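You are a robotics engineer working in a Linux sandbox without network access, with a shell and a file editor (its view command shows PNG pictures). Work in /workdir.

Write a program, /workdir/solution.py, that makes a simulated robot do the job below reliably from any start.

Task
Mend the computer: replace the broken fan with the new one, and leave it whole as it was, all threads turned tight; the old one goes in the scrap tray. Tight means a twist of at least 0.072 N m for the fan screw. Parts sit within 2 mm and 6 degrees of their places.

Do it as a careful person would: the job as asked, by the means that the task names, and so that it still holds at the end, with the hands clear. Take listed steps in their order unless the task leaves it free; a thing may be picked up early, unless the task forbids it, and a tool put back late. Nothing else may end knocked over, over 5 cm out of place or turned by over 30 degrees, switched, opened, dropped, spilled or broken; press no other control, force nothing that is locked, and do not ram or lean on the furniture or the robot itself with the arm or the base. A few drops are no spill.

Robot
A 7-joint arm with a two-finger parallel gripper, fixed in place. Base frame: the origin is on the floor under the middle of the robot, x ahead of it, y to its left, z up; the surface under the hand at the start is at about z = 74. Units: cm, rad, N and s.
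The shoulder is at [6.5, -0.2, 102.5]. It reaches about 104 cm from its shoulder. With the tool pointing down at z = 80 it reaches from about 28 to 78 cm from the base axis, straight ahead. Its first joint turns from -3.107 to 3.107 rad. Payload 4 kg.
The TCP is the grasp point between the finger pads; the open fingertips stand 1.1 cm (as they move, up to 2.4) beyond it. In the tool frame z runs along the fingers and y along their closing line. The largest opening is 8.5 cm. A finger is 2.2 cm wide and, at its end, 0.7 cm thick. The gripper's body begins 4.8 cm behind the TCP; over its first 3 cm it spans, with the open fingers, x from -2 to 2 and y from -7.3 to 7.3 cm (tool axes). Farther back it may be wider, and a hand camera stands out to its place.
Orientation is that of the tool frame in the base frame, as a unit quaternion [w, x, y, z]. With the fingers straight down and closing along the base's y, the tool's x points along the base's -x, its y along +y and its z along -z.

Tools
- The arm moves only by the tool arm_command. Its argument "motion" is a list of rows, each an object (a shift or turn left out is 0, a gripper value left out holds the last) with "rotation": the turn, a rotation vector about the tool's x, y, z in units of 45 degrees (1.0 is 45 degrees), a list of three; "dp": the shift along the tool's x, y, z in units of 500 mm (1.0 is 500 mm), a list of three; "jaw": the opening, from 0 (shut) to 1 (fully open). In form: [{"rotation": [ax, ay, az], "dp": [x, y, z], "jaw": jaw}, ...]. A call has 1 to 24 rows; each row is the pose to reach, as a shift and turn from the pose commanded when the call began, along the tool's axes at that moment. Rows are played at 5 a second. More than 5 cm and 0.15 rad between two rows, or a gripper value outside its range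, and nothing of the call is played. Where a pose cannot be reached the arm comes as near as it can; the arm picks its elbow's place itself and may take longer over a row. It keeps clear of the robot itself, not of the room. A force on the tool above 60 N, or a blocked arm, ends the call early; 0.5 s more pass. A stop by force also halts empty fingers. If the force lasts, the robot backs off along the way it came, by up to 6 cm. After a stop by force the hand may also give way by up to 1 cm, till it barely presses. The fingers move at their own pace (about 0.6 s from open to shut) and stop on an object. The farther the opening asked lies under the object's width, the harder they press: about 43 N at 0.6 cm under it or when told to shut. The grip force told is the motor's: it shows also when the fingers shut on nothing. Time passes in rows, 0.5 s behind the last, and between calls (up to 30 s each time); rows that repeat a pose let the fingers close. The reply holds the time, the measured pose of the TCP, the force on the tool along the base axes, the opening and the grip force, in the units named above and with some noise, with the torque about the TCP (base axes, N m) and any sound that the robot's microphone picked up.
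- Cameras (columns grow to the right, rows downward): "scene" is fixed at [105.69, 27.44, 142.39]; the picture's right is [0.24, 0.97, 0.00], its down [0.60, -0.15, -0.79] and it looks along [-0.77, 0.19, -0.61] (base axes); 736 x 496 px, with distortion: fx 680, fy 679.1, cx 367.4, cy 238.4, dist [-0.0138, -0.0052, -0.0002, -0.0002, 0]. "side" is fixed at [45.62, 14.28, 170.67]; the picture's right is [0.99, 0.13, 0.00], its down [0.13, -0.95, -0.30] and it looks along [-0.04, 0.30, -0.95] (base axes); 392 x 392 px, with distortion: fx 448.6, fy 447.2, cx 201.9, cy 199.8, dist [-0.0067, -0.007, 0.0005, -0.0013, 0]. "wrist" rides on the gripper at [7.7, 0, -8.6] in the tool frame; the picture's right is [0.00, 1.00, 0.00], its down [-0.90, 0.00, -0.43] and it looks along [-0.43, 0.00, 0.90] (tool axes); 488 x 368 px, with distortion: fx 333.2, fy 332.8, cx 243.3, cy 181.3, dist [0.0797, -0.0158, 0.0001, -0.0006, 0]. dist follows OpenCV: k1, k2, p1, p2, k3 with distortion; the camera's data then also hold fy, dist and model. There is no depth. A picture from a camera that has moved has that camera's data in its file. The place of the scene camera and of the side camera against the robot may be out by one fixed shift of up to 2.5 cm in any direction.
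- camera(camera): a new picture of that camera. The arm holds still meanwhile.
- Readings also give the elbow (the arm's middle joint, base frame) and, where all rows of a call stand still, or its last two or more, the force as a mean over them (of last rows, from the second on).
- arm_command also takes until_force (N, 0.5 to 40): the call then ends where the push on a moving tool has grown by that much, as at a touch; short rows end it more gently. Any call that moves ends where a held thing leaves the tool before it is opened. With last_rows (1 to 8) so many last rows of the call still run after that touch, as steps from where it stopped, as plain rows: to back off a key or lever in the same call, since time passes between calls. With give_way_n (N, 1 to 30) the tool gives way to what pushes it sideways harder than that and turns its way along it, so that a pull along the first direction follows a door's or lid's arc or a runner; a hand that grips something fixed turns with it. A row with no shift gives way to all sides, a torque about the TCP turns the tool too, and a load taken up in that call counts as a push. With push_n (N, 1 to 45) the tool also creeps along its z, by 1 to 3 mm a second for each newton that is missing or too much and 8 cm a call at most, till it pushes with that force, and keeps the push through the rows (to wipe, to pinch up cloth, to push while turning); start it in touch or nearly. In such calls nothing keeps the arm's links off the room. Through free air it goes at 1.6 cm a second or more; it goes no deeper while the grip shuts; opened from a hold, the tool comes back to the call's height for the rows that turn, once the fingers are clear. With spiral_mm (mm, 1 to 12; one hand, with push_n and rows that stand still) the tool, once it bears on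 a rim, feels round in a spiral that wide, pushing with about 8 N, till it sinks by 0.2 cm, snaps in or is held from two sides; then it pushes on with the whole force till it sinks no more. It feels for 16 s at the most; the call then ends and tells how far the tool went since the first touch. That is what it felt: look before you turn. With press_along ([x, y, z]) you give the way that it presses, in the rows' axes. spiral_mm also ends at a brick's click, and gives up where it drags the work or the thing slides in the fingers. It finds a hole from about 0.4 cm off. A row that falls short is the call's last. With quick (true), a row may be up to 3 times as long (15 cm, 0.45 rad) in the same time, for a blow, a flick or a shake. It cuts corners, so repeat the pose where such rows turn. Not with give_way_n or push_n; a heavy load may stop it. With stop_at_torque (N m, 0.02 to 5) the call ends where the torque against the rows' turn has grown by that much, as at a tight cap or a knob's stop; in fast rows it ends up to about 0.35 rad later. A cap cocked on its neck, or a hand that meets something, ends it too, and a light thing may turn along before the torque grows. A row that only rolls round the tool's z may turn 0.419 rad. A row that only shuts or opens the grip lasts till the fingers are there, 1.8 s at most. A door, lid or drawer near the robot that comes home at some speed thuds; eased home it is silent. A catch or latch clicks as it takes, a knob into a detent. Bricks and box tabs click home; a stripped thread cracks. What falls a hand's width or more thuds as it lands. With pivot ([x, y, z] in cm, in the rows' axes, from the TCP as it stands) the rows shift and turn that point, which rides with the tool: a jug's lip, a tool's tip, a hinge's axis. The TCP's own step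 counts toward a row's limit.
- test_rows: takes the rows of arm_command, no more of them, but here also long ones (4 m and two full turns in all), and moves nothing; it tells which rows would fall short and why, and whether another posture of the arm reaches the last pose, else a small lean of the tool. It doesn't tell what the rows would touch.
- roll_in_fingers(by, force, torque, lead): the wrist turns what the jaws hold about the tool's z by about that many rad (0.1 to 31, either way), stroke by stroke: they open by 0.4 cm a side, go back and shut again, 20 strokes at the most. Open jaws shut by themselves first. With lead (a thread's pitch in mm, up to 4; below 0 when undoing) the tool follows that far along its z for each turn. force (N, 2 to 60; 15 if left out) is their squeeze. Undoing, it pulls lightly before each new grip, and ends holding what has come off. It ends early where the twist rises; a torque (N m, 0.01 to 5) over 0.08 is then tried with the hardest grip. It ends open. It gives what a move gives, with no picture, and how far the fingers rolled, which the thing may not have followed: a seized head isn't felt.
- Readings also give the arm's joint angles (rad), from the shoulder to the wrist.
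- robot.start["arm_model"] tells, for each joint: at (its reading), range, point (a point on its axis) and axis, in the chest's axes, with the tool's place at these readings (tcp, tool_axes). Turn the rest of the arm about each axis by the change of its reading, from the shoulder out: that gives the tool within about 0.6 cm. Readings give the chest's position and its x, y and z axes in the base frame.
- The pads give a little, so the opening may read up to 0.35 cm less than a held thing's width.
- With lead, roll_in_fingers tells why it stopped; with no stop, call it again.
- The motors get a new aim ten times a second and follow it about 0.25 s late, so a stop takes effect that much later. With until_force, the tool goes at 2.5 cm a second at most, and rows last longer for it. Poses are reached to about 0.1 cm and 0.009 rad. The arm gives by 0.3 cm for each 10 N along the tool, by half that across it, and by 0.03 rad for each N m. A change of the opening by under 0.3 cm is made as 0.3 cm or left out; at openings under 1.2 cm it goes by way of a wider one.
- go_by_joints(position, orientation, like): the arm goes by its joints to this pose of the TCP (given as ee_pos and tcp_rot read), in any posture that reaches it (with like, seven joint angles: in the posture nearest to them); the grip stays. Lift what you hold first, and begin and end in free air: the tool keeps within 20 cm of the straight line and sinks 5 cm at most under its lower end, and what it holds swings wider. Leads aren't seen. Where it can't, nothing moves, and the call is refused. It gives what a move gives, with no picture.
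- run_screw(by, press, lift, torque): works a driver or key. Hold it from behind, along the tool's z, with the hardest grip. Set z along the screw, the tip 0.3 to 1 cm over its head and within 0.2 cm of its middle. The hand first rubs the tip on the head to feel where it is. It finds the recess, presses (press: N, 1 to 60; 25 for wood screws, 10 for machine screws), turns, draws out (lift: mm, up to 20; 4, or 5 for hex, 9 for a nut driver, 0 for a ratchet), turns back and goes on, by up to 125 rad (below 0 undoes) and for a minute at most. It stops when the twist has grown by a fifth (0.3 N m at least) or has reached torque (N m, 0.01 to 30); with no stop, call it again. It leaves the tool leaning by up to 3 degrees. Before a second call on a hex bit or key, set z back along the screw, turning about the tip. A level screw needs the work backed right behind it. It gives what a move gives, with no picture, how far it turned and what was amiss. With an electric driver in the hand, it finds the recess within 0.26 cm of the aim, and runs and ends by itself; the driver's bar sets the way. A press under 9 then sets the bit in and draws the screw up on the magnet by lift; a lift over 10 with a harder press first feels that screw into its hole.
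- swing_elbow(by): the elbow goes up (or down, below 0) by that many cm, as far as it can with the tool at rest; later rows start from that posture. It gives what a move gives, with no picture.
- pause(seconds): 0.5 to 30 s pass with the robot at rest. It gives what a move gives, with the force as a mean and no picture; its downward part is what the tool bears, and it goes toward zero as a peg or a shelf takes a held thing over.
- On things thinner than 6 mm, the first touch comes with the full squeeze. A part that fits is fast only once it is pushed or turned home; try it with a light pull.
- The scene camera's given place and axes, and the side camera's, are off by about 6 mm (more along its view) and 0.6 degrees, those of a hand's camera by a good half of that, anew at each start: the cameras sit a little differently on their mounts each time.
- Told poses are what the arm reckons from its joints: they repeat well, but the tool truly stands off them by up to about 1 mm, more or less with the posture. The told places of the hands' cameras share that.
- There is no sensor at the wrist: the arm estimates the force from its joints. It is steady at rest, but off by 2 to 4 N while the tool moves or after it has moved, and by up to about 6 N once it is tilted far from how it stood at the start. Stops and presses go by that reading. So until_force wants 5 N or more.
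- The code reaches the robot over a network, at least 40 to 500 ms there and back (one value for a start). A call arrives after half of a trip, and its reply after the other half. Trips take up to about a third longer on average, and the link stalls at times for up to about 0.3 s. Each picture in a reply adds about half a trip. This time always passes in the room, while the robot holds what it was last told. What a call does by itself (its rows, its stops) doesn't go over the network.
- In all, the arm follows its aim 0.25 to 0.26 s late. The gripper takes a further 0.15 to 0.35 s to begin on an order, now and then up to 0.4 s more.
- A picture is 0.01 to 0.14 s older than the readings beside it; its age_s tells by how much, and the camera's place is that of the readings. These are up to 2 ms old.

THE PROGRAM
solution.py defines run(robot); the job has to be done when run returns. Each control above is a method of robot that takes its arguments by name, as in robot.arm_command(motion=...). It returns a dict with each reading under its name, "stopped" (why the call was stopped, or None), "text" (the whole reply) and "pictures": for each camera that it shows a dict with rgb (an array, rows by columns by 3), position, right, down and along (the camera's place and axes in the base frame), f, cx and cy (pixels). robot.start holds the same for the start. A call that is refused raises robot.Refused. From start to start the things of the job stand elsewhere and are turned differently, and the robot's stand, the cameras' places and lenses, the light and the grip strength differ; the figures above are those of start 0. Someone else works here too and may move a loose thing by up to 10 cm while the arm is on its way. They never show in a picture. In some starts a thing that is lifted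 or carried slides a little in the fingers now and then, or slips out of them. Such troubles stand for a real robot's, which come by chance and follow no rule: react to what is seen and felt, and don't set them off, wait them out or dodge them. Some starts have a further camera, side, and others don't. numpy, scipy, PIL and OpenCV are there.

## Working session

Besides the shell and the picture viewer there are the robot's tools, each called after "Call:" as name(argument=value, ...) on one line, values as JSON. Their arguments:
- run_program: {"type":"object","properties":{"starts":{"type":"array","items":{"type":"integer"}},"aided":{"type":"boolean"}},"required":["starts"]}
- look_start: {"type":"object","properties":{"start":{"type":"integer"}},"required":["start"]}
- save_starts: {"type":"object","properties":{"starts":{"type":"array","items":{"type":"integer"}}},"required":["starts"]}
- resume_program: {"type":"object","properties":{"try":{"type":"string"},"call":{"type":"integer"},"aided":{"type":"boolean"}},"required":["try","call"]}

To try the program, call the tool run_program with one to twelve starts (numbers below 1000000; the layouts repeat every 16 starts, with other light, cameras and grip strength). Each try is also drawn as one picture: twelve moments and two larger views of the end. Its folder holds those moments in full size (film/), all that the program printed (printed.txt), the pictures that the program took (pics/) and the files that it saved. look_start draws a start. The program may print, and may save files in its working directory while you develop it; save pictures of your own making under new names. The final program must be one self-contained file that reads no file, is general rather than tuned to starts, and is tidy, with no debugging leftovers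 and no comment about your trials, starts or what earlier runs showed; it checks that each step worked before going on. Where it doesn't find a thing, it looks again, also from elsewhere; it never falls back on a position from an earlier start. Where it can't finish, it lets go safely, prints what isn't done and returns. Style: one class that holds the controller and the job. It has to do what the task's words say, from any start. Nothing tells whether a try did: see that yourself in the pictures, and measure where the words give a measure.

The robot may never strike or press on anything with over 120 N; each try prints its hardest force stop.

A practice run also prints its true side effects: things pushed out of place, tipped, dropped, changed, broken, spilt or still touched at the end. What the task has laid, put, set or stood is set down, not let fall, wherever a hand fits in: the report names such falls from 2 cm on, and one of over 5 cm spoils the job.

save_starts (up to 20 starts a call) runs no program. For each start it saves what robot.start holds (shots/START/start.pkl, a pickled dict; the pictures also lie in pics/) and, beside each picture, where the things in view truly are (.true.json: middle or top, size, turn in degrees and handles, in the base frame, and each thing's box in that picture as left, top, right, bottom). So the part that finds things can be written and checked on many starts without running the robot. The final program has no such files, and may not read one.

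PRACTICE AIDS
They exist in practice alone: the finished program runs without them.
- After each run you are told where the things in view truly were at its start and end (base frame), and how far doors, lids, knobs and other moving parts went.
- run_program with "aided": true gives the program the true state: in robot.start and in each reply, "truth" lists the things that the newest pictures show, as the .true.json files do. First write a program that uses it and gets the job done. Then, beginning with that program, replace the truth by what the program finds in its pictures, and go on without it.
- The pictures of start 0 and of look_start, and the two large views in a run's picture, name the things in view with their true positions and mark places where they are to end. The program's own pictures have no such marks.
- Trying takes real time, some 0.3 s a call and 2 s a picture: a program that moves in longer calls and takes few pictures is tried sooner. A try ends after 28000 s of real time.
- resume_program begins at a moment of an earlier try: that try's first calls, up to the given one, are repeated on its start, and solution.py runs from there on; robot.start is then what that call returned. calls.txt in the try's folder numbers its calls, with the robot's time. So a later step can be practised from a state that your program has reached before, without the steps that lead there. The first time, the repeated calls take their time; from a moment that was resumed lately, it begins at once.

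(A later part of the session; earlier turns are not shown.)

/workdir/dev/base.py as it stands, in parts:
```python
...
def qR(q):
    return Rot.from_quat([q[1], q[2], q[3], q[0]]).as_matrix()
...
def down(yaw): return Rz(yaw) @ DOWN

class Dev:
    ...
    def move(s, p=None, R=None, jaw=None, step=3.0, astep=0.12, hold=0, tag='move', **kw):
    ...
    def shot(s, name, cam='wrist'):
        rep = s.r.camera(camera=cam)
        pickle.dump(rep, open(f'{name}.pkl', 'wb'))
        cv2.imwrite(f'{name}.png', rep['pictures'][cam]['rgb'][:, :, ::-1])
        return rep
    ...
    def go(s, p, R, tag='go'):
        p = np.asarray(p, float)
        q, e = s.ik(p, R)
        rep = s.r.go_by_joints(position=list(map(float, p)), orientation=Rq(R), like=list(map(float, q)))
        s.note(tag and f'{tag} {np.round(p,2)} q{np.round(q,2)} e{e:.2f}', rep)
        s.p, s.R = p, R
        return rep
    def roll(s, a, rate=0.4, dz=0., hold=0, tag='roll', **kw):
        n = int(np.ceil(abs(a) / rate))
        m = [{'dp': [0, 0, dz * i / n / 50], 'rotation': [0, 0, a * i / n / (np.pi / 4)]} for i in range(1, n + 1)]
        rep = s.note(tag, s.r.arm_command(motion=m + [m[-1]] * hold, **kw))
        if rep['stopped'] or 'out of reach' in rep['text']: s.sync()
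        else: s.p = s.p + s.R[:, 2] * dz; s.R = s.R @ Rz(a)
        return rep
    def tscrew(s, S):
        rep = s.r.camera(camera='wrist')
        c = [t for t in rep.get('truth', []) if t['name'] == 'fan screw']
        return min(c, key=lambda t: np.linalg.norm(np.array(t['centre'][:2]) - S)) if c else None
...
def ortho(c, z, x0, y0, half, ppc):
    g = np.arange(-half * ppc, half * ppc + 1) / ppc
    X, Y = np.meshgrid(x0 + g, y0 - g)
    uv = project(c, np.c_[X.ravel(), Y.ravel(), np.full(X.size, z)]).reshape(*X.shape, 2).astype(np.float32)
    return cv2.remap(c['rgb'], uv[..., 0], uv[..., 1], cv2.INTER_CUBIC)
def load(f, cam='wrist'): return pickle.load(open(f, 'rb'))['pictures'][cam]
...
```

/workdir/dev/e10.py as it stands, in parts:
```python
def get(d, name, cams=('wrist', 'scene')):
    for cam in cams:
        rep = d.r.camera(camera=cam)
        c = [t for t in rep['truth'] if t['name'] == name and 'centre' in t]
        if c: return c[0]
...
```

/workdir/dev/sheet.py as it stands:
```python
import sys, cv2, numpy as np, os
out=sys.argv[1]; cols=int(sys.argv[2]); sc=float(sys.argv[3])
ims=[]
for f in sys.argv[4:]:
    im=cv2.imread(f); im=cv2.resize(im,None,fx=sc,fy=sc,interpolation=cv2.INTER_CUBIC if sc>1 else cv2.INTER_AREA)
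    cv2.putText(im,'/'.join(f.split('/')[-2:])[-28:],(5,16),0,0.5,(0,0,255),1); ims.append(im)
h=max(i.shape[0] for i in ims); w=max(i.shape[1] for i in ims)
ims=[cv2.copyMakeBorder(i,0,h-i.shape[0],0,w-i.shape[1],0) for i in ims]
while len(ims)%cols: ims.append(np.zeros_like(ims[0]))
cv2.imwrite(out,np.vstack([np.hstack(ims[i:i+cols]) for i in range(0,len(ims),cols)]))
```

View /workdir/tmp/a.png

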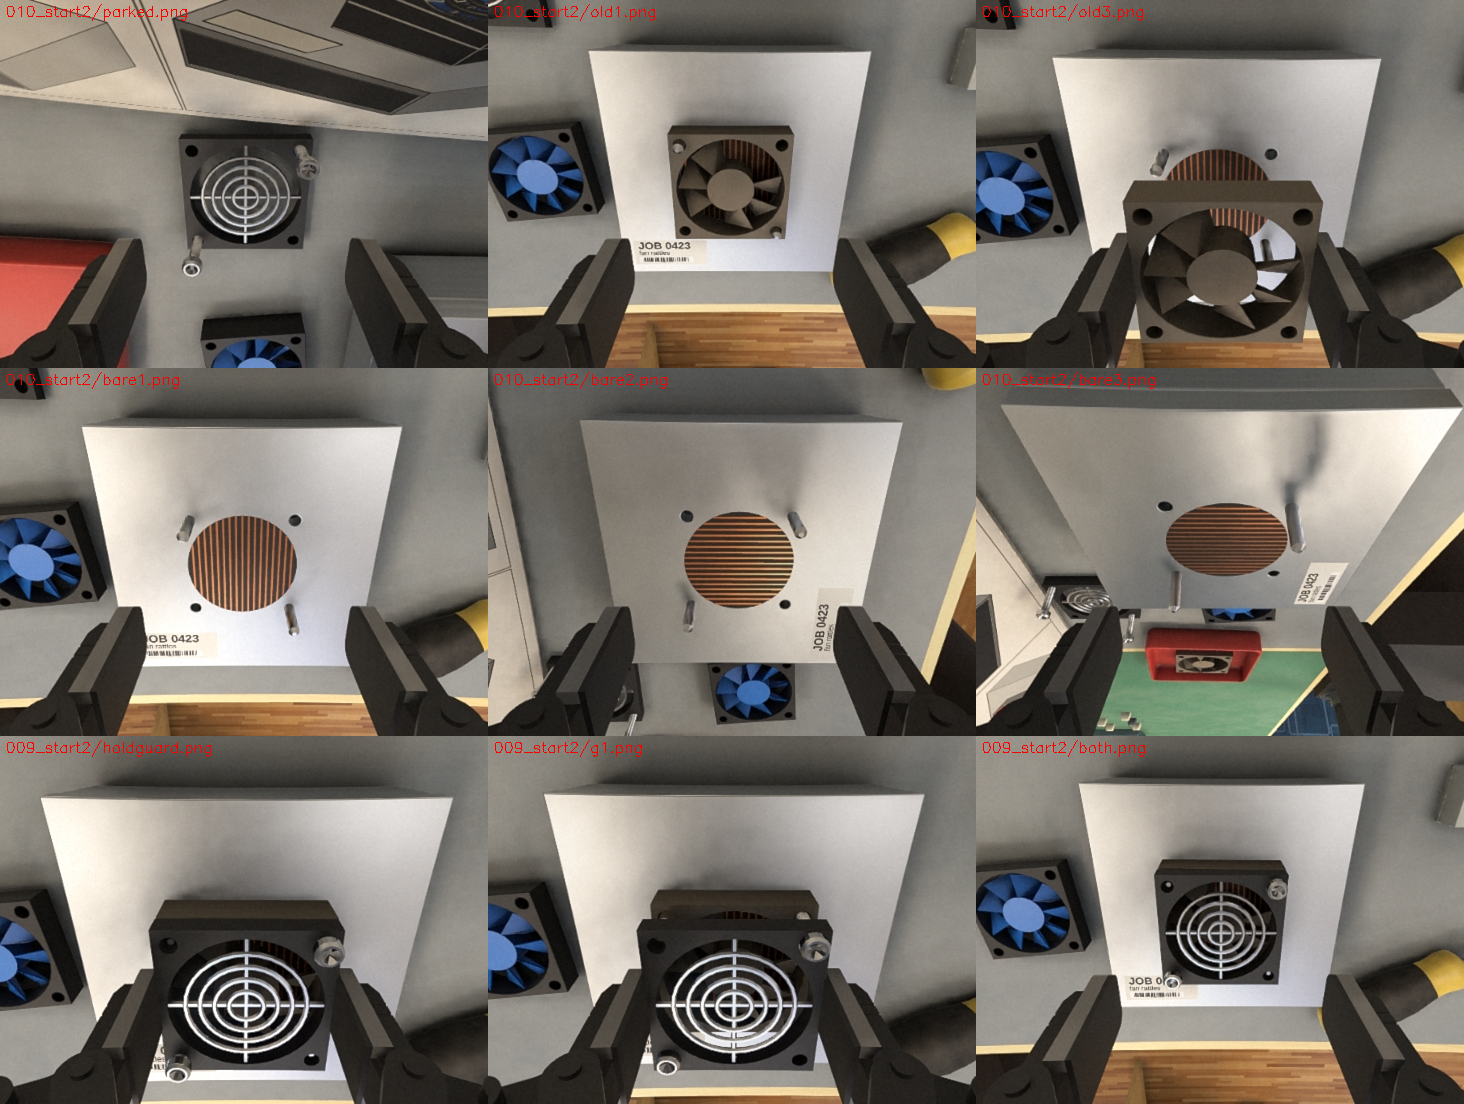

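```bash
cd /workdir; cat dev/e8.py; python - <<'E'
import json
for s in range(16):
    t=json.load(open(f'shots/{s}/pics/000_scene.true.json'))['things']
    g=lambda n:[(x['centre'][:2],x['yaw']) for x in t if x['name']==n and 'centre' in x]
    print(s,g('mini computer'),g('new fan'),g('scrap tray'))
E
python - <<'E'
import pickle
s=pickle.load(open('/workdir/shots/9/start.pkl','rb'))
print({k:(v if k not in('pictures','arm_model','text') else '...') for k,v in s.items()})
print({k:{a:b for a,b in v.items() if a!='rgb'} for k,v in s['pictures'].items()})
E
```

```text
def undo(d, S, probe):
    R0 = down(-0.75*np.pi - np.pi/2)
    d.go([*S, 89], R0)
    d.move([*S, 85], jaw=1.7/8.5, hold=3, tag='')
    d.move([*S, 83.1], step=0.4, hold=3)
    for k in range(12):
        d.move(jaw=0, tag='')
        rep = d.roll(-np.pi, tag='')
        print(k, rep['ee_pos'], rep['contact_force'], rep['finger_gap'], rep['joint angles'], d.tscrew(S))
        d.move(jaw=1.7/8.5, tag='')
        d.roll(np.pi, tag='')
        if k == 7 and probe:
            d.move([*S, 83.45], hold=2, tag=''); d.move(jaw=0)
            for i in range(12): d.move(d.p - [0, 0, 0.12], tag='push')
            d.move([*S, 83.3], hold=2, tag=''); d.move(jaw=1.7/8.5, tag=''); d.move([*S, 83.1], hold=2)
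    d.move([*S, 88])
def run(robot):
    d = Dev(robot)
    C = np.array([40.0, 37.9])
    undo(d, C - 2.45, True)
    undo(d, C + 2.45, False)
    d.go([*C, 87], down(-np.pi/2))
    d.move(jaw=7.2/8.5, hold=3)
    d.shot('both')
    d.move([*C, 81.75], step=0.5, hold=2)
    d.shot('atguard')
    d.move(jaw=0, tag='close')
    d.shot('holdguard')
    d.move(d.p + [0, 0, 1], step=0.2); d.truth('guard', 'fan')
    d.shot('g1')
    d.move(d.p + [0, 0, 3], step=0.3); d.truth('guard', 'fan')
    d.shot('g2'); d.shot('g2s', 'scene')
0 [([55.0, 42.9], 0.0)] [([31.6, 34.4], -76.0)] [([37.5, 57.7], -18.0)]
1 [([45.0, 47.9], 0.0)] [([23.9, 44.5], -155.0)] [([39.0, 62.6], 0.0)]
2 [([40.0, 37.9], 0.0)] [([27.7, 36.4], -85.0)] [([14.2, 39.8], 175.0)]
3 [([40.0, 37.9], 0.0)] [([27.0, 31.4], -58.0)] []
4 [] [([25.6, 40.8], -90.0)] [([33.2, 52.7], 19.0)]
5 [([45.0, 42.9], 0.0)] [([19.1, 50.9], -85.0)] []
6 [] [([33.1, 40.0], 107.0)] []
7 [] [([33.1, 38.4], -80.0)] []
8 [([50.0, 52.9], 0.0)] [([26.6, 44.3], 38.0)] []
9 [] [([29.5, 37.2], -95.0)] []
10 [([45.0, 37.9], 0.0)] [([30.4, 29.8], 25.0)] [([25.4, 47.5], -82.0)]
11 [([40.0, 47.9], 0.0)] [([26.5, 38.2], 108.0)] [([24.0, 56.5], -24.0)]
12 [] [([25.0, 35.6], 178.0)] [([26.0, 51.5], -27.0)]
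13 [] [([39.6, 40.0], -134.0)] [([36.2, 52.5], 82.0)]
14 [([45.0, 37.9], 0.0)] [([27.6, 33.3], 21.0)] [([28.3, 46.7], -13.0)]
15 [([45.0, 37.9], 0.0)] [([23.5, 30.4], -105.0)] [([24.4, 43.6], 7.0)]
{'stopped': None, 'text': '...', 'time': 0.0, 'ee_pos': [45.75, 4.75, 106.83], 'tcp_rot': [0.0, 0.0, 1.0, 0.0], 'contact_force': [0.0, 0.0, 0.0], 'moment': [0.0, 0.0, 0.0], 'finger_gap': 8.52, 'finger_force': 0.0, 'joint angles': [-0.63, 0.398, -1.091, 1.513, 0.354, 1.445, 2.669], 'elbow': [18.2, -10.0, 141.51], 'chest position': [0.03, -0.0, 102.48], 'chest axes': [[1.0, 0.0, 0.0], [0.0, 1.0, 0.0], [0.0, 0.0, 1.0]], 'pictures': '...', 'arm_model': '...'}
{'scene': {'position': array([ 95.55,  25.32, 153.99]), 'right': array([0.2217, 0.9751, 0.    ]), 'down': array([ 0.7259, -0.1651, -0.6677]), 'along': array([-0.6511,  0.1481, -0.7444]), 'f': 635.9, 'cx': 367.4, 'cy': 238.4, 'fy': 635.0, 'dist': array([-0.0138, -0.0052, -0.0002, -0.0002,  0.    ]), 'model': 'radial', 'age_s': 0.063}, 'wrist': {'position': array([ 38.17,   4.78, 115.42]), 'right': array([ 1.e-03,  1.e+00, -1.e-04]), 'down': array([ 9.018e-01, -9.000e-04,  4.321e-01]), 'along': array([ 4.321e-01, -5.000e-04, -9.018e-01]), 'f': 333.2, 'cx': 243.3, 'cy': 181.3, 'fy': 332.8, 'dist': array([ 0.0797, -0.0158,  0.0001, -0.0006,  0.    ]), 'model': 'radial', 'age_s': 0.033}, 'side': {'position': array([ 27.27,  20.49, 170.73]), 'right': array([ 0.7995, -0.6006,  0.    ]), 'down': array([-0.5746, -0.7648, -0.2913]), 'along': array([ 0.175 ,  0.2329, -0.9566]), 'f': 402.6, 'cx': 201.9, 'cy': 199.8, 'fy': 401.3, 'dist': array([-0.0067, -0.007 ,  0.0005, -0.0013,  0.    ]), 'model': 'radial', 'age_s': 0.056}}
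```

```bash
cd /workdir; python dev/sheet.py tmp/a.png 4 0.66 $(for s in $(seq 0 15); do echo shots/$s/pics/000_scene.png; done); python - <<'E'
import json,glob,pickle
for s in range(16):
    d={}
    for f in glob.glob(f'/workdir/shots/{s}/pics/*.true.json'):
        for x in json.load(open(f))['things']:
            if 'centre' in x: d[x['name']]=(x['centre'][:2],x['yaw'])
    st=pickle.load(open(f'/workdir/shots/{s}/start.pkl','rb'))
    print(s,st['ee_pos'],[d.get(k) for k in('finger guard','new fan','scrap tray')], list(st['pictures']))
E
```

```text
0 [19.81, 41.51, 103.4] [([55.0, 42.9], 0.0), ([31.6, 34.4], -76.0), ([37.5, 57.7], -18.0)] ['scene', 'wrist', 'side']
1 [9.75, 44.96, 100.88] [([45.0, 47.9], 0.0), ([23.9, 44.5], -155.0), ([39.0, 62.6], 0.0)] ['scene', 'wrist', 'side']
2 [32.84, 32.98, 106.92] [([40.0, 37.9], 0.0), ([27.7, 36.4], -85.0), ([14.2, 39.8], 175.0)] ['scene', 'wrist', 'side']
3 [43.49, 12.97, 101.8] [([40.0, 37.9], 0.0), ([27.0, 31.4], -58.0), None] ['scene', 'wrist', 'side']
4 [15.57, 34.25, 108.97] [([50.0, 42.9], 0.0), ([25.6, 40.8], -90.0), ([33.2, 52.7], 19.0)] ['scene', 'wrist', 'side']
5 [47.55, 15.83, 104.91] [([45.0, 42.9], 0.0), ([19.1, 50.9], -85.0), None] ['scene', 'wrist', 'side']
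6 [46.03, 0.53, 102.8] [([45.0, 37.9], 0.0), ([33.1, 40.0], 107.0), None] ['scene', 'wrist', 'side']
7 [45.88, 3.24, 109.51] [([55.0, 42.9], 0.0), ([33.1, 38.4], -80.0), None] ['scene', 'wrist', 'side']
8 [32.89, 32.15, 109.23] [([50.0, 52.9], 0.0), ([26.6, 44.3], 38.0), None] ['scene', 'wrist', 'side']
9 [45.75, 4.75, 106.83] [([50.0, 42.9], 0.0), ([29.5, 37.2], -95.0), None] ['scene', 'wrist', 'side']
10 [42.78, 27.05, 109.73] [([45.0, 37.9], 0.0), ([30.4, 29.8], 25.0), ([25.4, 47.5], -82.0)] ['scene', 'wrist', 'side']
11 [13.12, 35.27, 109.16] [([40.0, 47.9], 0.0), ([26.5, 38.2], 108.0), ([24.0, 56.5], -24.0)] ['scene', 'wrist', 'side']
12 [10.42, 44.8, 105.67] [([45.0, 42.9], 0.0), ([25.0, 35.6], 178.0), ([26.0, 51.5], -27.0)] ['scene', 'wrist', 'side']
13 [22.37, 40.15, 106.44] [([55.0, 47.9], 0.0), ([39.6, 40.0], -134.0), ([36.2, 52.5], 82.0)] ['scene', 'wrist', 'side']
14 [35.87, 27.5, 109.37] [([45.0, 37.9], 0.0), ([27.6, 33.3], 21.0), ([28.3, 46.7], -13.0)] ['scene', 'wrist', 'side']
15 [46.01, 28.91, 107.04] [([45.0, 37.9], 0.0), ([23.5, 30.4], -105.0), ([24.4, 43.6], 7.0)] ['scene', 'wrist', 'side']
```

View /workdir/tmp/a.png

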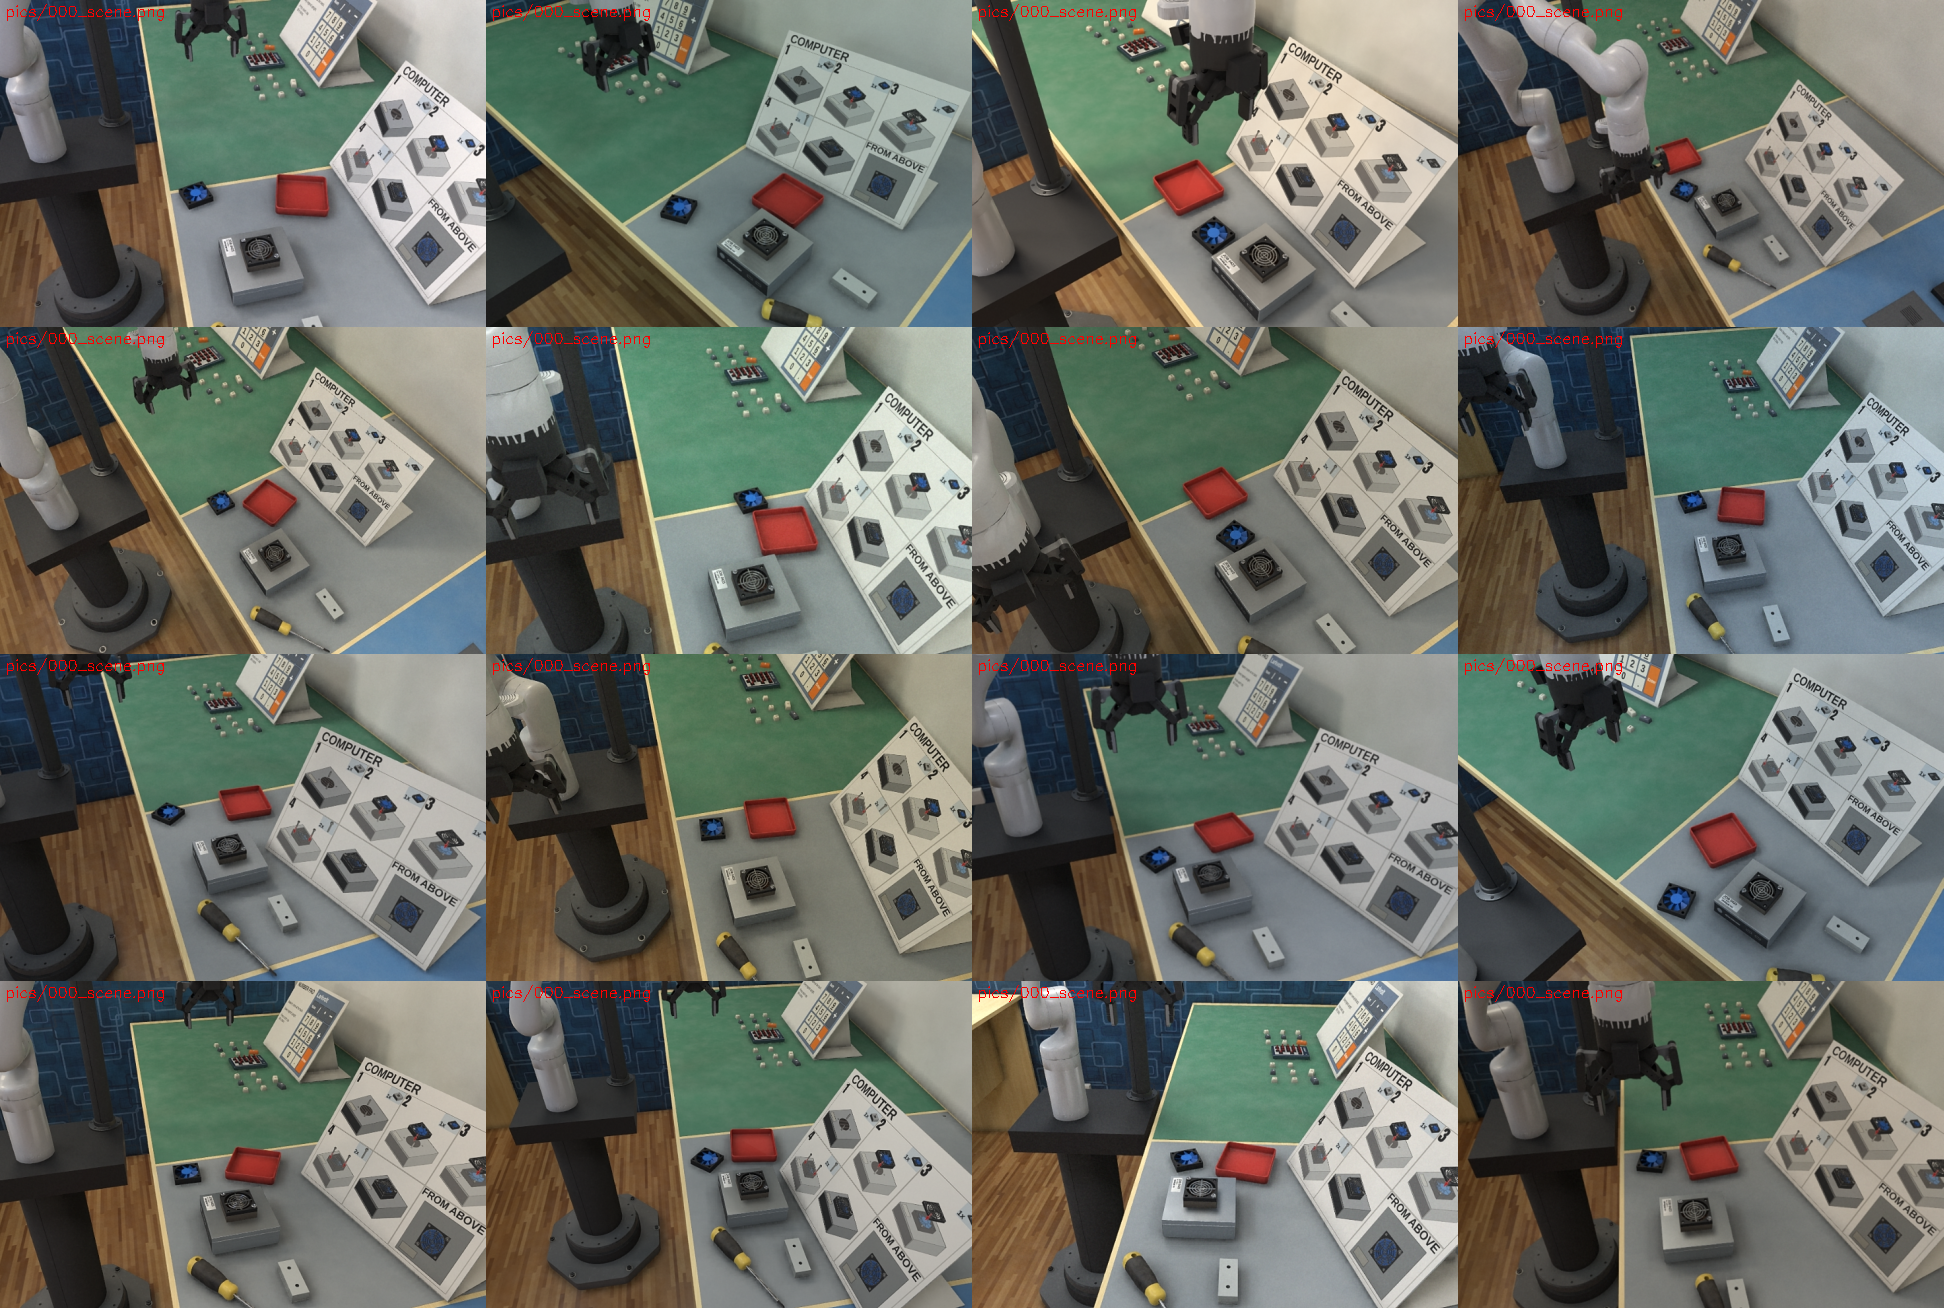

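```bash
cd /workdir; cat > dev/e11.py <<'E'
def ts(d, S):
    t = d.tscrew(S)
    return t and (t['yaw'], t['foot_top_z'][1])
def yawof(rep):
    R = qR(rep['tcp_rot']); return np.arctan2(-R[0, 1], R[1, 1])
def stroke(d, S, a, tag):
    r0 = d.move(jaw=0, tag='')
    r1 = d.roll(a, hold=4, tag='')
    r2 = d.move(jaw=1.7/8.5, tag='')
    r2 = d.move(hold=3, tag='')
    print(tag, 'gap', r0['finger_gap'], r1['finger_gap'], 'ff', r1['finger_force'], 'z', r1['ee_pos'][2], 'Fz', r1['contact_force'][2], 'Mz', r1['moment'][2], r2['moment'][2], 'q7', r1['joint angles'][6], r2['joint angles'][6], 'dyaw %.4f' % (yawof(r1) - yawof(r2)), ts(d, S))
    if tag in ('u0', 't0'): print(r1['text'])
    d.roll(-a, tag='')
def run(robot):
    d = Dev(robot)
    C = np.array([t for t in robot.start['truth'] if t['name'] == 'finger guard'][0]['centre'][:2])
    S = C - 2.45
    R0 = down(-0.75*np.pi - np.pi/2)
    d.go([*S, 103], R0)
    d.go([*S, 89], R0)
    d.move([*S, 85], jaw=1.7/8.5, hold=3, tag='')
    d.move([*S, 83.1], step=0.4, hold=3)
    for k in range(13): stroke(d, S, -np.pi, f'u{k}')
    d.roll(-np.pi, tag='')
    for k in range(16): stroke(d, S, np.pi, f't{k}')
    d.shot('end')
    d.move([*S, 88])
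E
cat dev/base.py dev/e11.py > solution.py
```

```text
(no output)
```

Call:
run_program(starts=[9], aided=true)

```text
start 9: the program ran to its end; ended at 404 s after 181 calls; force stops 0; side effects: none; picture: runs/012_start9/film.png
truly, at the start (base frame, cm): new fan middle [29.5, 37.2, 74.7], turned -95.0 degrees; finger guard middle [50.0, 42.9, 80.3], turned 0.0 degrees; fan screw middle [47.6, 40.4, 79.5], turned 0.0 degrees; fan screw middle [52.5, 45.3, 79.5], turned 0.0 degrees; broken fan middle [50.0, 42.9, 79.1], turned 0.0 degrees; scrap tray top [29.3, 52.0, 74.4], turned -6.0 degrees
truly, at the end (base frame, cm): new fan middle [29.5, 37.2, 74.7], turned -95.0 degrees; finger guard middle [49.9, 43.0, 80.3], turned -1.0 degrees; fan screw middle [47.4, 40.6, 79.5], turned 105.0 degrees; fan screw middle [52.4, 45.4, 79.5], turned 1.0 degrees; broken fan middle [49.9, 43.0, 79.1], turned -1.0 degrees; scrap tray top [29.3, 52.0, 74.4], turned -6.0 degrees; mini computer middle [49.9, 43.0, 77.2], turned -1.0 degrees; yellow cross screwdriver middle [67.5, 37.4, 75.5], turned 25.0 degrees; scrap tray middle [29.3, 52.0, 75.1], turned -6.0 degrees; leaflet middle [49.1, 77.9, 87.3], turned -3.0 degrees
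aw 0.0000 (149.0, 81.4)
u11 gap 0.87 0.87 ff 21.9 z 83.11 Fz 2.4 Mz 0.09 0.05 q7 1.035 1.033 dyaw 0.0000 (-31.0, 81.4)
u12 gap 0.87 0.87 ff 22.1 z 83.12 Fz 0.2 Mz 0.03 0.06 q7 1.03 1.028 dyaw 0.0000 (149.0, 81.4)
t0 gap 0.87 0.87 ff 22.0 z 83.11 Fz -0.3 Mz 0.0 0.02 q7 -0.895 -0.894 dyaw 0.0000 (-28.0, 81.4)
time: 199.5
ee_pos: [47.56, 40.42, 83.11]
tcp_rot: [0.001, 0.924, -0.383, 0.0]
contact_force: [-2.2, -1.5, -0.3]
mean force: [-2.41, -2.33, -0.33]
moment: [0.05, -0.43, 0.0]
finger_gap: 0.87
finger_force: 22.0
joint angles: [1.309, 1.131, 1.253, 1.316, -1.058, 1.405, -0.895]
elbow: [16.9, 36.8, 119.81]
joints allow a turn about the tool's z of: [2.269, -5.236]
chest position: [0.03, -0.0, 102.48]
chest axes: [[1.0, 0.0, 0.0], [0.0, 1.0, 0.0], [0.0, 0.0, 1.0]]
t1 gap 0.87 0.87 ff 22.5 z 83.12 Fz 0.5 Mz 0.02 -0.04 q7 -0.899 -0.899 dyaw -0.0008 (153.0, 81.3)
t2 gap 0.87 0.87 ff 21.3 z 83.13 Fz 0.1 Mz 0.0 0.11 q7 -0.899 -0.89 dyaw -0.0089 (-26.0, 81.3)
t3 gap 0.87 0.87 ff 21.6 z 83.13 Fz 0.9 Mz 0.0 0.0 q7 -0.902 -0.902 dyaw -0.0018 (154.0, 81.3)
t4 gap 0.87 0.87 ff 21.5 z 83.12 Fz 1.3 Mz -0.08 -0.03 q7 -0.895 -0.895 dyaw 0.0000 (-24.0, 81.2)
t5 gap 0.87 0.87 ff 21.3 z 83.12 Fz 1.5 Mz 0.07 -0.01 q7 -0.895 -0.895 dyaw -0.0026 (159.0, 81.2)
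t6 gap 0.87 0.87 ff 21.9 z 83.12 Fz -1.4 Mz -0.05 0.07 q7 -0.899 -0.897 dyaw 0.0000 (-20.0, 81.1)
t7 gap 0.87 0.87 ff 21.9 z 83.13 Fz -0.4 Mz -0.02 -0.15 q7 -0.897 -0.895 dyaw -0.0000 (161.0, 81.1)
t8 gap 0.87 0.87 ff 21.6 z 83.19 Fz 0.1 Mz 0.05 0.02 q7 -0.897 -0.897 dyaw 0.0000 (121.0, 81.1)
t9 gap 0.87 0.87 ff 22.0 z 83.2 Fz 0.3 Mz 0.11 0.07 q7 -0.897 -0.89 dyaw -0.0082 (118.0, 81.1)
t10 gap 0.87 0.87 ff 21.3 z 83.17 Fz -0.4 Mz 0.03 0.08 q7 -0.904 -0.897 dyaw -0.0071 (115.0, 81.1)
t11 gap 0.87 0.87 ff 21.6 z 83.19 Fz 0.9 Mz 0.08 0.04 q7 -0.897 -0.895 dyaw -0.0037 (113.0, 81.1)
t12 gap 0.87 0.87 ff 21.7 z 83.19 Fz 2.3 Mz 0.06 0.09 q7 -0.897 -0.897 dyaw -0.0026 (110.0, 81.1)
t13 gap 0.87 0.87 ff 21.9 z 83.19 Fz 2.0 Mz 0.09 0.01 q7 -0.894 -0.897 dyaw -0.0026 (108.0, 81.1)
t14 gap 0.87 0.87 ff 21.7 z 83.2 Fz 1.3 Mz -0.05 0.03 q7 -0.904 -0.895 dyaw -0.0082 (106.0, 81.1)
t15 gap 0.87 0.87 ff 22.0 z 83.17 Fz 1.4 Mz -0.13 0.07 q7 -0.901 -0.894 dyaw -0.0082 (105.0, 81.1)
== move | time: 403.7 ; ee_pos: [47.53, 40.38, 87.97] ; tcp_rot: [0.001, 0.383, 0.924, 0.002] ; contact_force: [0.0, 1.1, -0.5] ; moment: [-0.25, -0.09, -0.03] ; finger_gap: 1.68 ; finger_force: 0.1 ; joint angles: [0.33, 1.004, -1.023, 1.216, 0.833, 1.34, 1.061]
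```

```bash
cd /workdir; grep -E '^(u|t)[0-9]+ ' runs/012_start9/printed.txt | head -14
```

```text
u0 gap 0.87 0.87 ff 22.0 z 83.17 Fz 1.8 Mz 0.12 0.11 q7 1.047 1.047 dyaw 0.0000 (161.0, 81.1)
u1 gap 0.87 0.87 ff 21.3 z 83.16 Fz 2.9 Mz 0.02 0.07 q7 1.044 1.04 dyaw 0.0000 (-19.0, 81.2)
u2 gap 0.87 0.87 ff 21.7 z 83.16 Fz 2.8 Mz 0.0 0.1 q7 1.037 1.042 dyaw 0.0000 (160.0, 81.2)
u3 gap 0.87 0.87 ff 21.9 z 83.16 Fz 1.7 Mz -0.07 0.01 q7 1.042 1.038 dyaw 0.0000 (-20.0, 81.2)
u4 gap 0.93 0.87 ff 21.6 z 83.19 Fz 4.0 Mz -0.04 -0.04 q7 1.04 1.04 dyaw 0.0000 (159.0, 81.3)
u5 gap 0.93 0.87 ff 21.9 z 83.14 Fz -0.3 Mz 0.0 -0.01 q7 1.042 1.042 dyaw -0.0000 (-24.0, 81.3)
u6 gap 0.87 0.87 ff 21.8 z 83.13 Fz -0.7 Mz 0.02 0.09 q7 1.033 1.033 dyaw 0.0000 (153.0, 81.4)
u7 gap 0.87 0.87 ff 21.9 z 83.15 Fz 0.2 Mz 0.0 0.02 q7 1.04 1.042 dyaw 0.0000 (-28.0, 81.4)
u8 gap 0.87 0.87 ff 21.7 z 83.2 Fz 0.1 Mz 0.11 0.08 q7 1.035 1.03 dyaw 0.0082 (148.0, 81.4)
u9 gap 0.87 0.87 ff 21.9 z 83.13 Fz -0.9 Mz -0.01 0.0 q7 1.03 1.03 dyaw 0.0000 (-31.0, 81.4)
u10 gap 0.87 0.87 ff 21.9 z 83.16 Fz 1.7 Mz 0.02 -0.03 q7 1.038 1.04 dyaw 0.0000 (149.0, 81.4)
u11 gap 0.87 0.87 ff 21.9 z 83.11 Fz 2.4 Mz 0.09 0.05 q7 1.035 1.033 dyaw 0.0000 (-31.0, 81.4)
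u12 gap 0.87 0.87 ff 22.1 z 83.12 Fz 0.2 Mz 0.03 0.06 q7 1.03 1.028 dyaw 0.0000 (149.0, 81.4)
t0 gap 0.87 0.87 ff 22.0 z 83.11 Fz -0.3 Mz 0.0 0.02 q7 -0.895 -0.894 dyaw 0.0000 (-28.0, 81.4)
```

```bash
cd /workdir; grep -h grip runs/011_*/printed.txt | tr '\n' ' '; cat > dev/e12.py <<'E'
def ts(d, S):
    t = d.tscrew(S)
    return t and (t['yaw'], t['foot_top_z'][1])
def run(robot):
    d = Dev(robot)
    C = np.array([t for t in robot.start['truth'] if t['name'] == 'finger guard'][0]['centre'][:2])
    S = C - 2.45
    R0 = down(-0.75*np.pi + np.pi/2)
    d.go([*S, 103], R0, tag='')
    d.go([*S, 89], R0, tag='')
    d.move([*S, 85], jaw=1.7/8.5, hold=3, tag='')
    d.move([*S, 83.1], step=0.4, hold=3, tag='')
    P = d.p.copy()
    out = []
    for k in range(24):
        r = d.move(jaw=0, tag='')
        r1 = d.roll(np.pi, tag='')
        if 'heard' in r1['text']: print(r1['text'])
        d.move(jaw=1.7/8.5, tag='')
        d.roll(-np.pi, tag='')
        if k % 3 == 0: out.append((k, ts(d, S)))
    print('ff', r['finger_force'], out)
    for thr in (0.06, 0.1, 0.14, 0.18, 0.22, 0.26):
        res = {0: [], 1: []}
        for k in range(8):
            closed = k % 2
            d.move(P, R0, jaw=1.7/8.5, tag='')
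            d.roll(0.1, tag='')
            if closed: d.move(jaw=0, tag='')
            Rb = d.R.copy()
            r = d.roll(1.0, rate=0.1, stop_at_torque=thr, tag='')
            res[closed].append(round(float(Rot.from_matrix(Rb.T @ d.R).as_rotvec()[2]), 2))
            d.move(jaw=1.7/8.5, tag='')
        print(thr, 'open', res[0], 'closed', res[1])
    print(ts(d, S))
    d.move([*S, 88], tag='')
E
cat dev/base.py dev/e12.py > solution.py
```

```text
grip 32.3 grip 41.8 grip 40.4 grip 25.3 grip 31.6 grip 44.7 grip 32.8 grip 41.5 grip 44.9 grip 25.6 grip 29.5 grip 21.6 
```

Call:
run_program(starts=[3,9], aided=true)

```text
start 3: the program ran to its end; ended at 616 s after 326 calls; force stops 0; side effects: none; picture: runs/013_start3/film.png
truly, at the start (base frame, cm): new fan middle [27.0, 31.4, 74.7], turned -58.0 degrees; finger guard middle [40.0, 37.9, 80.3], turned 0.0 degrees; fan screw middle [42.5, 40.3, 79.5], turned 0.0 degrees; broken fan middle [40.0, 37.9, 79.1], turned 0.0 degrees; scrap tray top [13.7, 35.8, 74.4], turned 177.0 degrees; yellow cross screwdriver middle [56.9, 32.2, 75.5], turned 31.0 degrees; mini computer middle [40.0, 37.9, 77.2], turned 0.0 degrees
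truly, at the end (base frame, cm): new fan middle [27.0, 31.4, 74.7], turned -58.0 degrees; finger guard middle [39.8, 38.0, 80.3], turned -3.0 degrees; fan screw middle [37.2, 35.7, 79.5], turned -78.0 degrees; fan screw middle [42.3, 40.3, 79.5], turned 2.0 degrees; broken fan middle [39.8, 38.1, 79.1], turned -3.0 degrees; scrap tray top [13.7, 35.8, 74.4], turned 177.0 degrees; mini computer middle [39.8, 38.0, 77.2], turned -3.0 degrees; yellow cross screwdriver middle [56.9, 32.2, 75.5], turned 31.0 degrees; scrap tray middle [13.7, 35.8, 75.1], turned 177.0 degrees; leaflet middle [45.9, 62.5, 87.3], turned -2.0 degrees
ff 45.0 [(0, (-22.0, 81.1)), (3, (-27.0, 81.1)), (6, (-31.0, 81.1)), (9, (-38.0, 81.1)), (12, (-41.0, 81.1)), (15, (-45.0, 81.1)), (18, (-47.0, 81.1)), (21, (-52.0, 81.1))]
0.06 open [1.0, 0.05, 0.35, 1.0] closed [0.02, 0.23, 1.0, 0.02]
0.1 open [1.0, 0.16, 0.85, 1.0] closed [0.01, 1.0, 0.0, -0.0]
0.14 open [0.05, 0.23, 1.0, 1.0] closed [0.13, 0.11, 0.26, 0.69]
0.18 open [1.0, 1.0, 0.19, 1.0] closed [0.05, 0.84, 0.62, 1.0]
0.22 open [1.0, 1.0, 1.0, 0.65] closed [1.0, 1.0, 0.05, 0.17]
0.26 open [1.0, 1.0, 1.0, 1.0] closed [1.0, 1.0, 0.04, 1.0]
(-78.0, 81.1)

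start 9: the program ran to its end; ended at 678 s after 326 calls; force stops 0; side effects: none; picture: runs/013_start9/film.png
truly, at the start (base frame, cm): new fan middle [29.5, 37.2, 74.7], turned -95.0 degrees; finger guard middle [50.0, 42.9, 80.3], turned 0.0 degrees; fan screw middle [47.6, 40.4, 79.5], turned 0.0 degrees; fan screw middle [52.5, 45.3, 79.5], turned 0.0 degrees; broken fan middle [50.0, 42.9, 79.1], turned 0.0 degrees; scrap tray top [29.3, 52.0, 74.4], turned -6.0 degrees
truly, at the end (base frame, cm): new fan middle [29.5, 37.2, 74.7], turned -95.0 degrees; finger guard middle [50.0, 42.9, 80.3], turned 0.0 degrees; fan screw middle [47.5, 40.5, 79.5], turned -35.0 degrees; fan screw middle [52.4, 45.3, 79.5], turned 2.0 degrees; broken fan middle [50.0, 42.9, 79.1], turned 0.0 degrees; scrap tray top [29.3, 52.0, 74.4], turned -6.0 degrees; mini computer middle [50.0, 42.9, 77.2], turned 0.0 degrees; yellow cross screwdriver middle [67.5, 37.4, 75.5], turned 25.0 degrees; scrap tray middle [29.3, 52.0, 75.1], turned -6.0 degrees; leaflet middle [49.1, 77.9, 87.3], turned -3.0 degrees
ff 21.4 [(0, (-5.0, 81.1)), (3, (-17.0, 81.1)), (6, (-20.0, 81.1)), (9, (-23.0, 81.1)), (12, (-27.0, 81.1)), (15, (-30.0, 81.1)), (18, (-32.0, 81.1)), (21, (-34.0, 81.1))]
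0.06 open [0.98, 1.0, 0.08, 1.0] closed [1.0, 1.0, 0.28, 0.06]
0.1 open [1.0, 1.0, 0.19, 1.0] closed [0.87, 0.2, 0.21, 0.24]
0.14 open [1.0, 1.0, 1.0, 1.0] closed [0.48, 0.41, 1.0, 1.0]
0.18 open [1.0, 1.0, 1.0, 1.0] closed [1.0, 0.33, 0.28, 1.0]
0.22 open [1.0, 1.0, 1.0, 1.0] closed [1.0, 1.0, 1.0, 1.0]
0.26 open [1.0, 1.0, 1.0, 1.0] closed [1.0, 1.0, 1.0, 1.0]
(-35.0, 81.1)
```

```bash
cd /workdir; grep -H EVENT runs/011_*/printed.txt | cut -c1-420; python - <<'E'
import sys; sys.path.insert(0,'dev')
from base import *
ims=[]
for f,z,x,y in [('runs/009_start2/holdguard.pkl',80.7,40,37.9),('runs/010_start2/old2.pkl',79.9,40,37.9),('runs/010_start2/bare1.pkl',78.4,40,37.9),('runs/010_start2/bare2.pkl',75.5,27.7,36.4),('runs/010_start2/parked.pkl',74.8,27,48),('runs/009_start2/both.pkl',80.7,40,37.9)]:
    c=load(f); im=ortho(c,z,x,y,4,70)
    im=(255*(im/255.)**0.6).astype(np.uint8)
    ims.append(im[:,:,::-1])
cv2.imwrite('tmp/a.png',np.vstack([np.hstack(ims[:3]),np.hstack(ims[3:])]))
E
```

```text
runs/011_start1/printed.txt:EVENT carry 2 [0, 0, 10] 73.6 (array([ 0. , -0. ,  1.3]), 0) [-0.1  0.   1.6] {'name': 'new fan', 'centre': [23.9, 44.6, 84.4], 'size': [6.0, 6.0, 1.5], 'yaw': -155.0, 'tilt': 0, 'foot_top_z': [83.7, 85.2]} 6.0 32.9 | None []
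runs/011_start13/printed.txt:EVENT carry 1 [3, 2, 10] 49.9 (array([ 0.1, -0. ,  1.2]), 0) [ 0.  -0.1  1.9] {'name': 'new fan', 'centre': [42.7, 42.1, 84.1], 'size': [6.0, 6.0, 1.5], 'yaw': -134.0, 'tilt': 0, 'foot_top_z': [83.4, 84.9]} 5.99 31.6 | None []
runs/011_start6/printed.txt:EVENT carry 1 [-3, -2, 10] 70.3 (array([-0.1,  0. ,  1.3]), 0) [ 0.5 -0.6 11.3] {'name': 'new fan', 'centre': [30.9, 37.7, 74.7], 'size': [6.0, 6.0, 1.5], 'yaw': 106.0, 'tilt': 0, 'foot_top_z': [74.0, 75.5]} 4.9 0.0 | stopped in row 5: the held thing left the tool; the commanded pose is now the measured one ['heard: thud']
runs/011_start6/printed.txt:EVENT carry 1 [3, 2, 10] 73.0 (array([ 0.5, -0.6, 11.3]), 0) [ 2.6  6.2 11.2] {'name': 'new fan', 'centre': [30.9, 37.7, 74.7], 'size': [6.0, 6.0, 1.5], 'yaw': 106.0, 'tilt': 0, 'foot_top_z': [74.0, 75.5]} 0.0 29.3 | None []
runs/011_start9/printed.txt:EVENT carry 2 [0, 0, 1] 112.8 (array([-0. ,  0. ,  1.3]), 0) [ 0.1 -0.2  3.1] {'name': 'new fan', 'centre': [29.7, 37.5, 74.7], 'size': [6.0, 6.0, 1.5], 'yaw': -93.0, 'tilt': 0, 'foot_top_z': [74.0, 75.5]} 3.45 6.7 | None []
```

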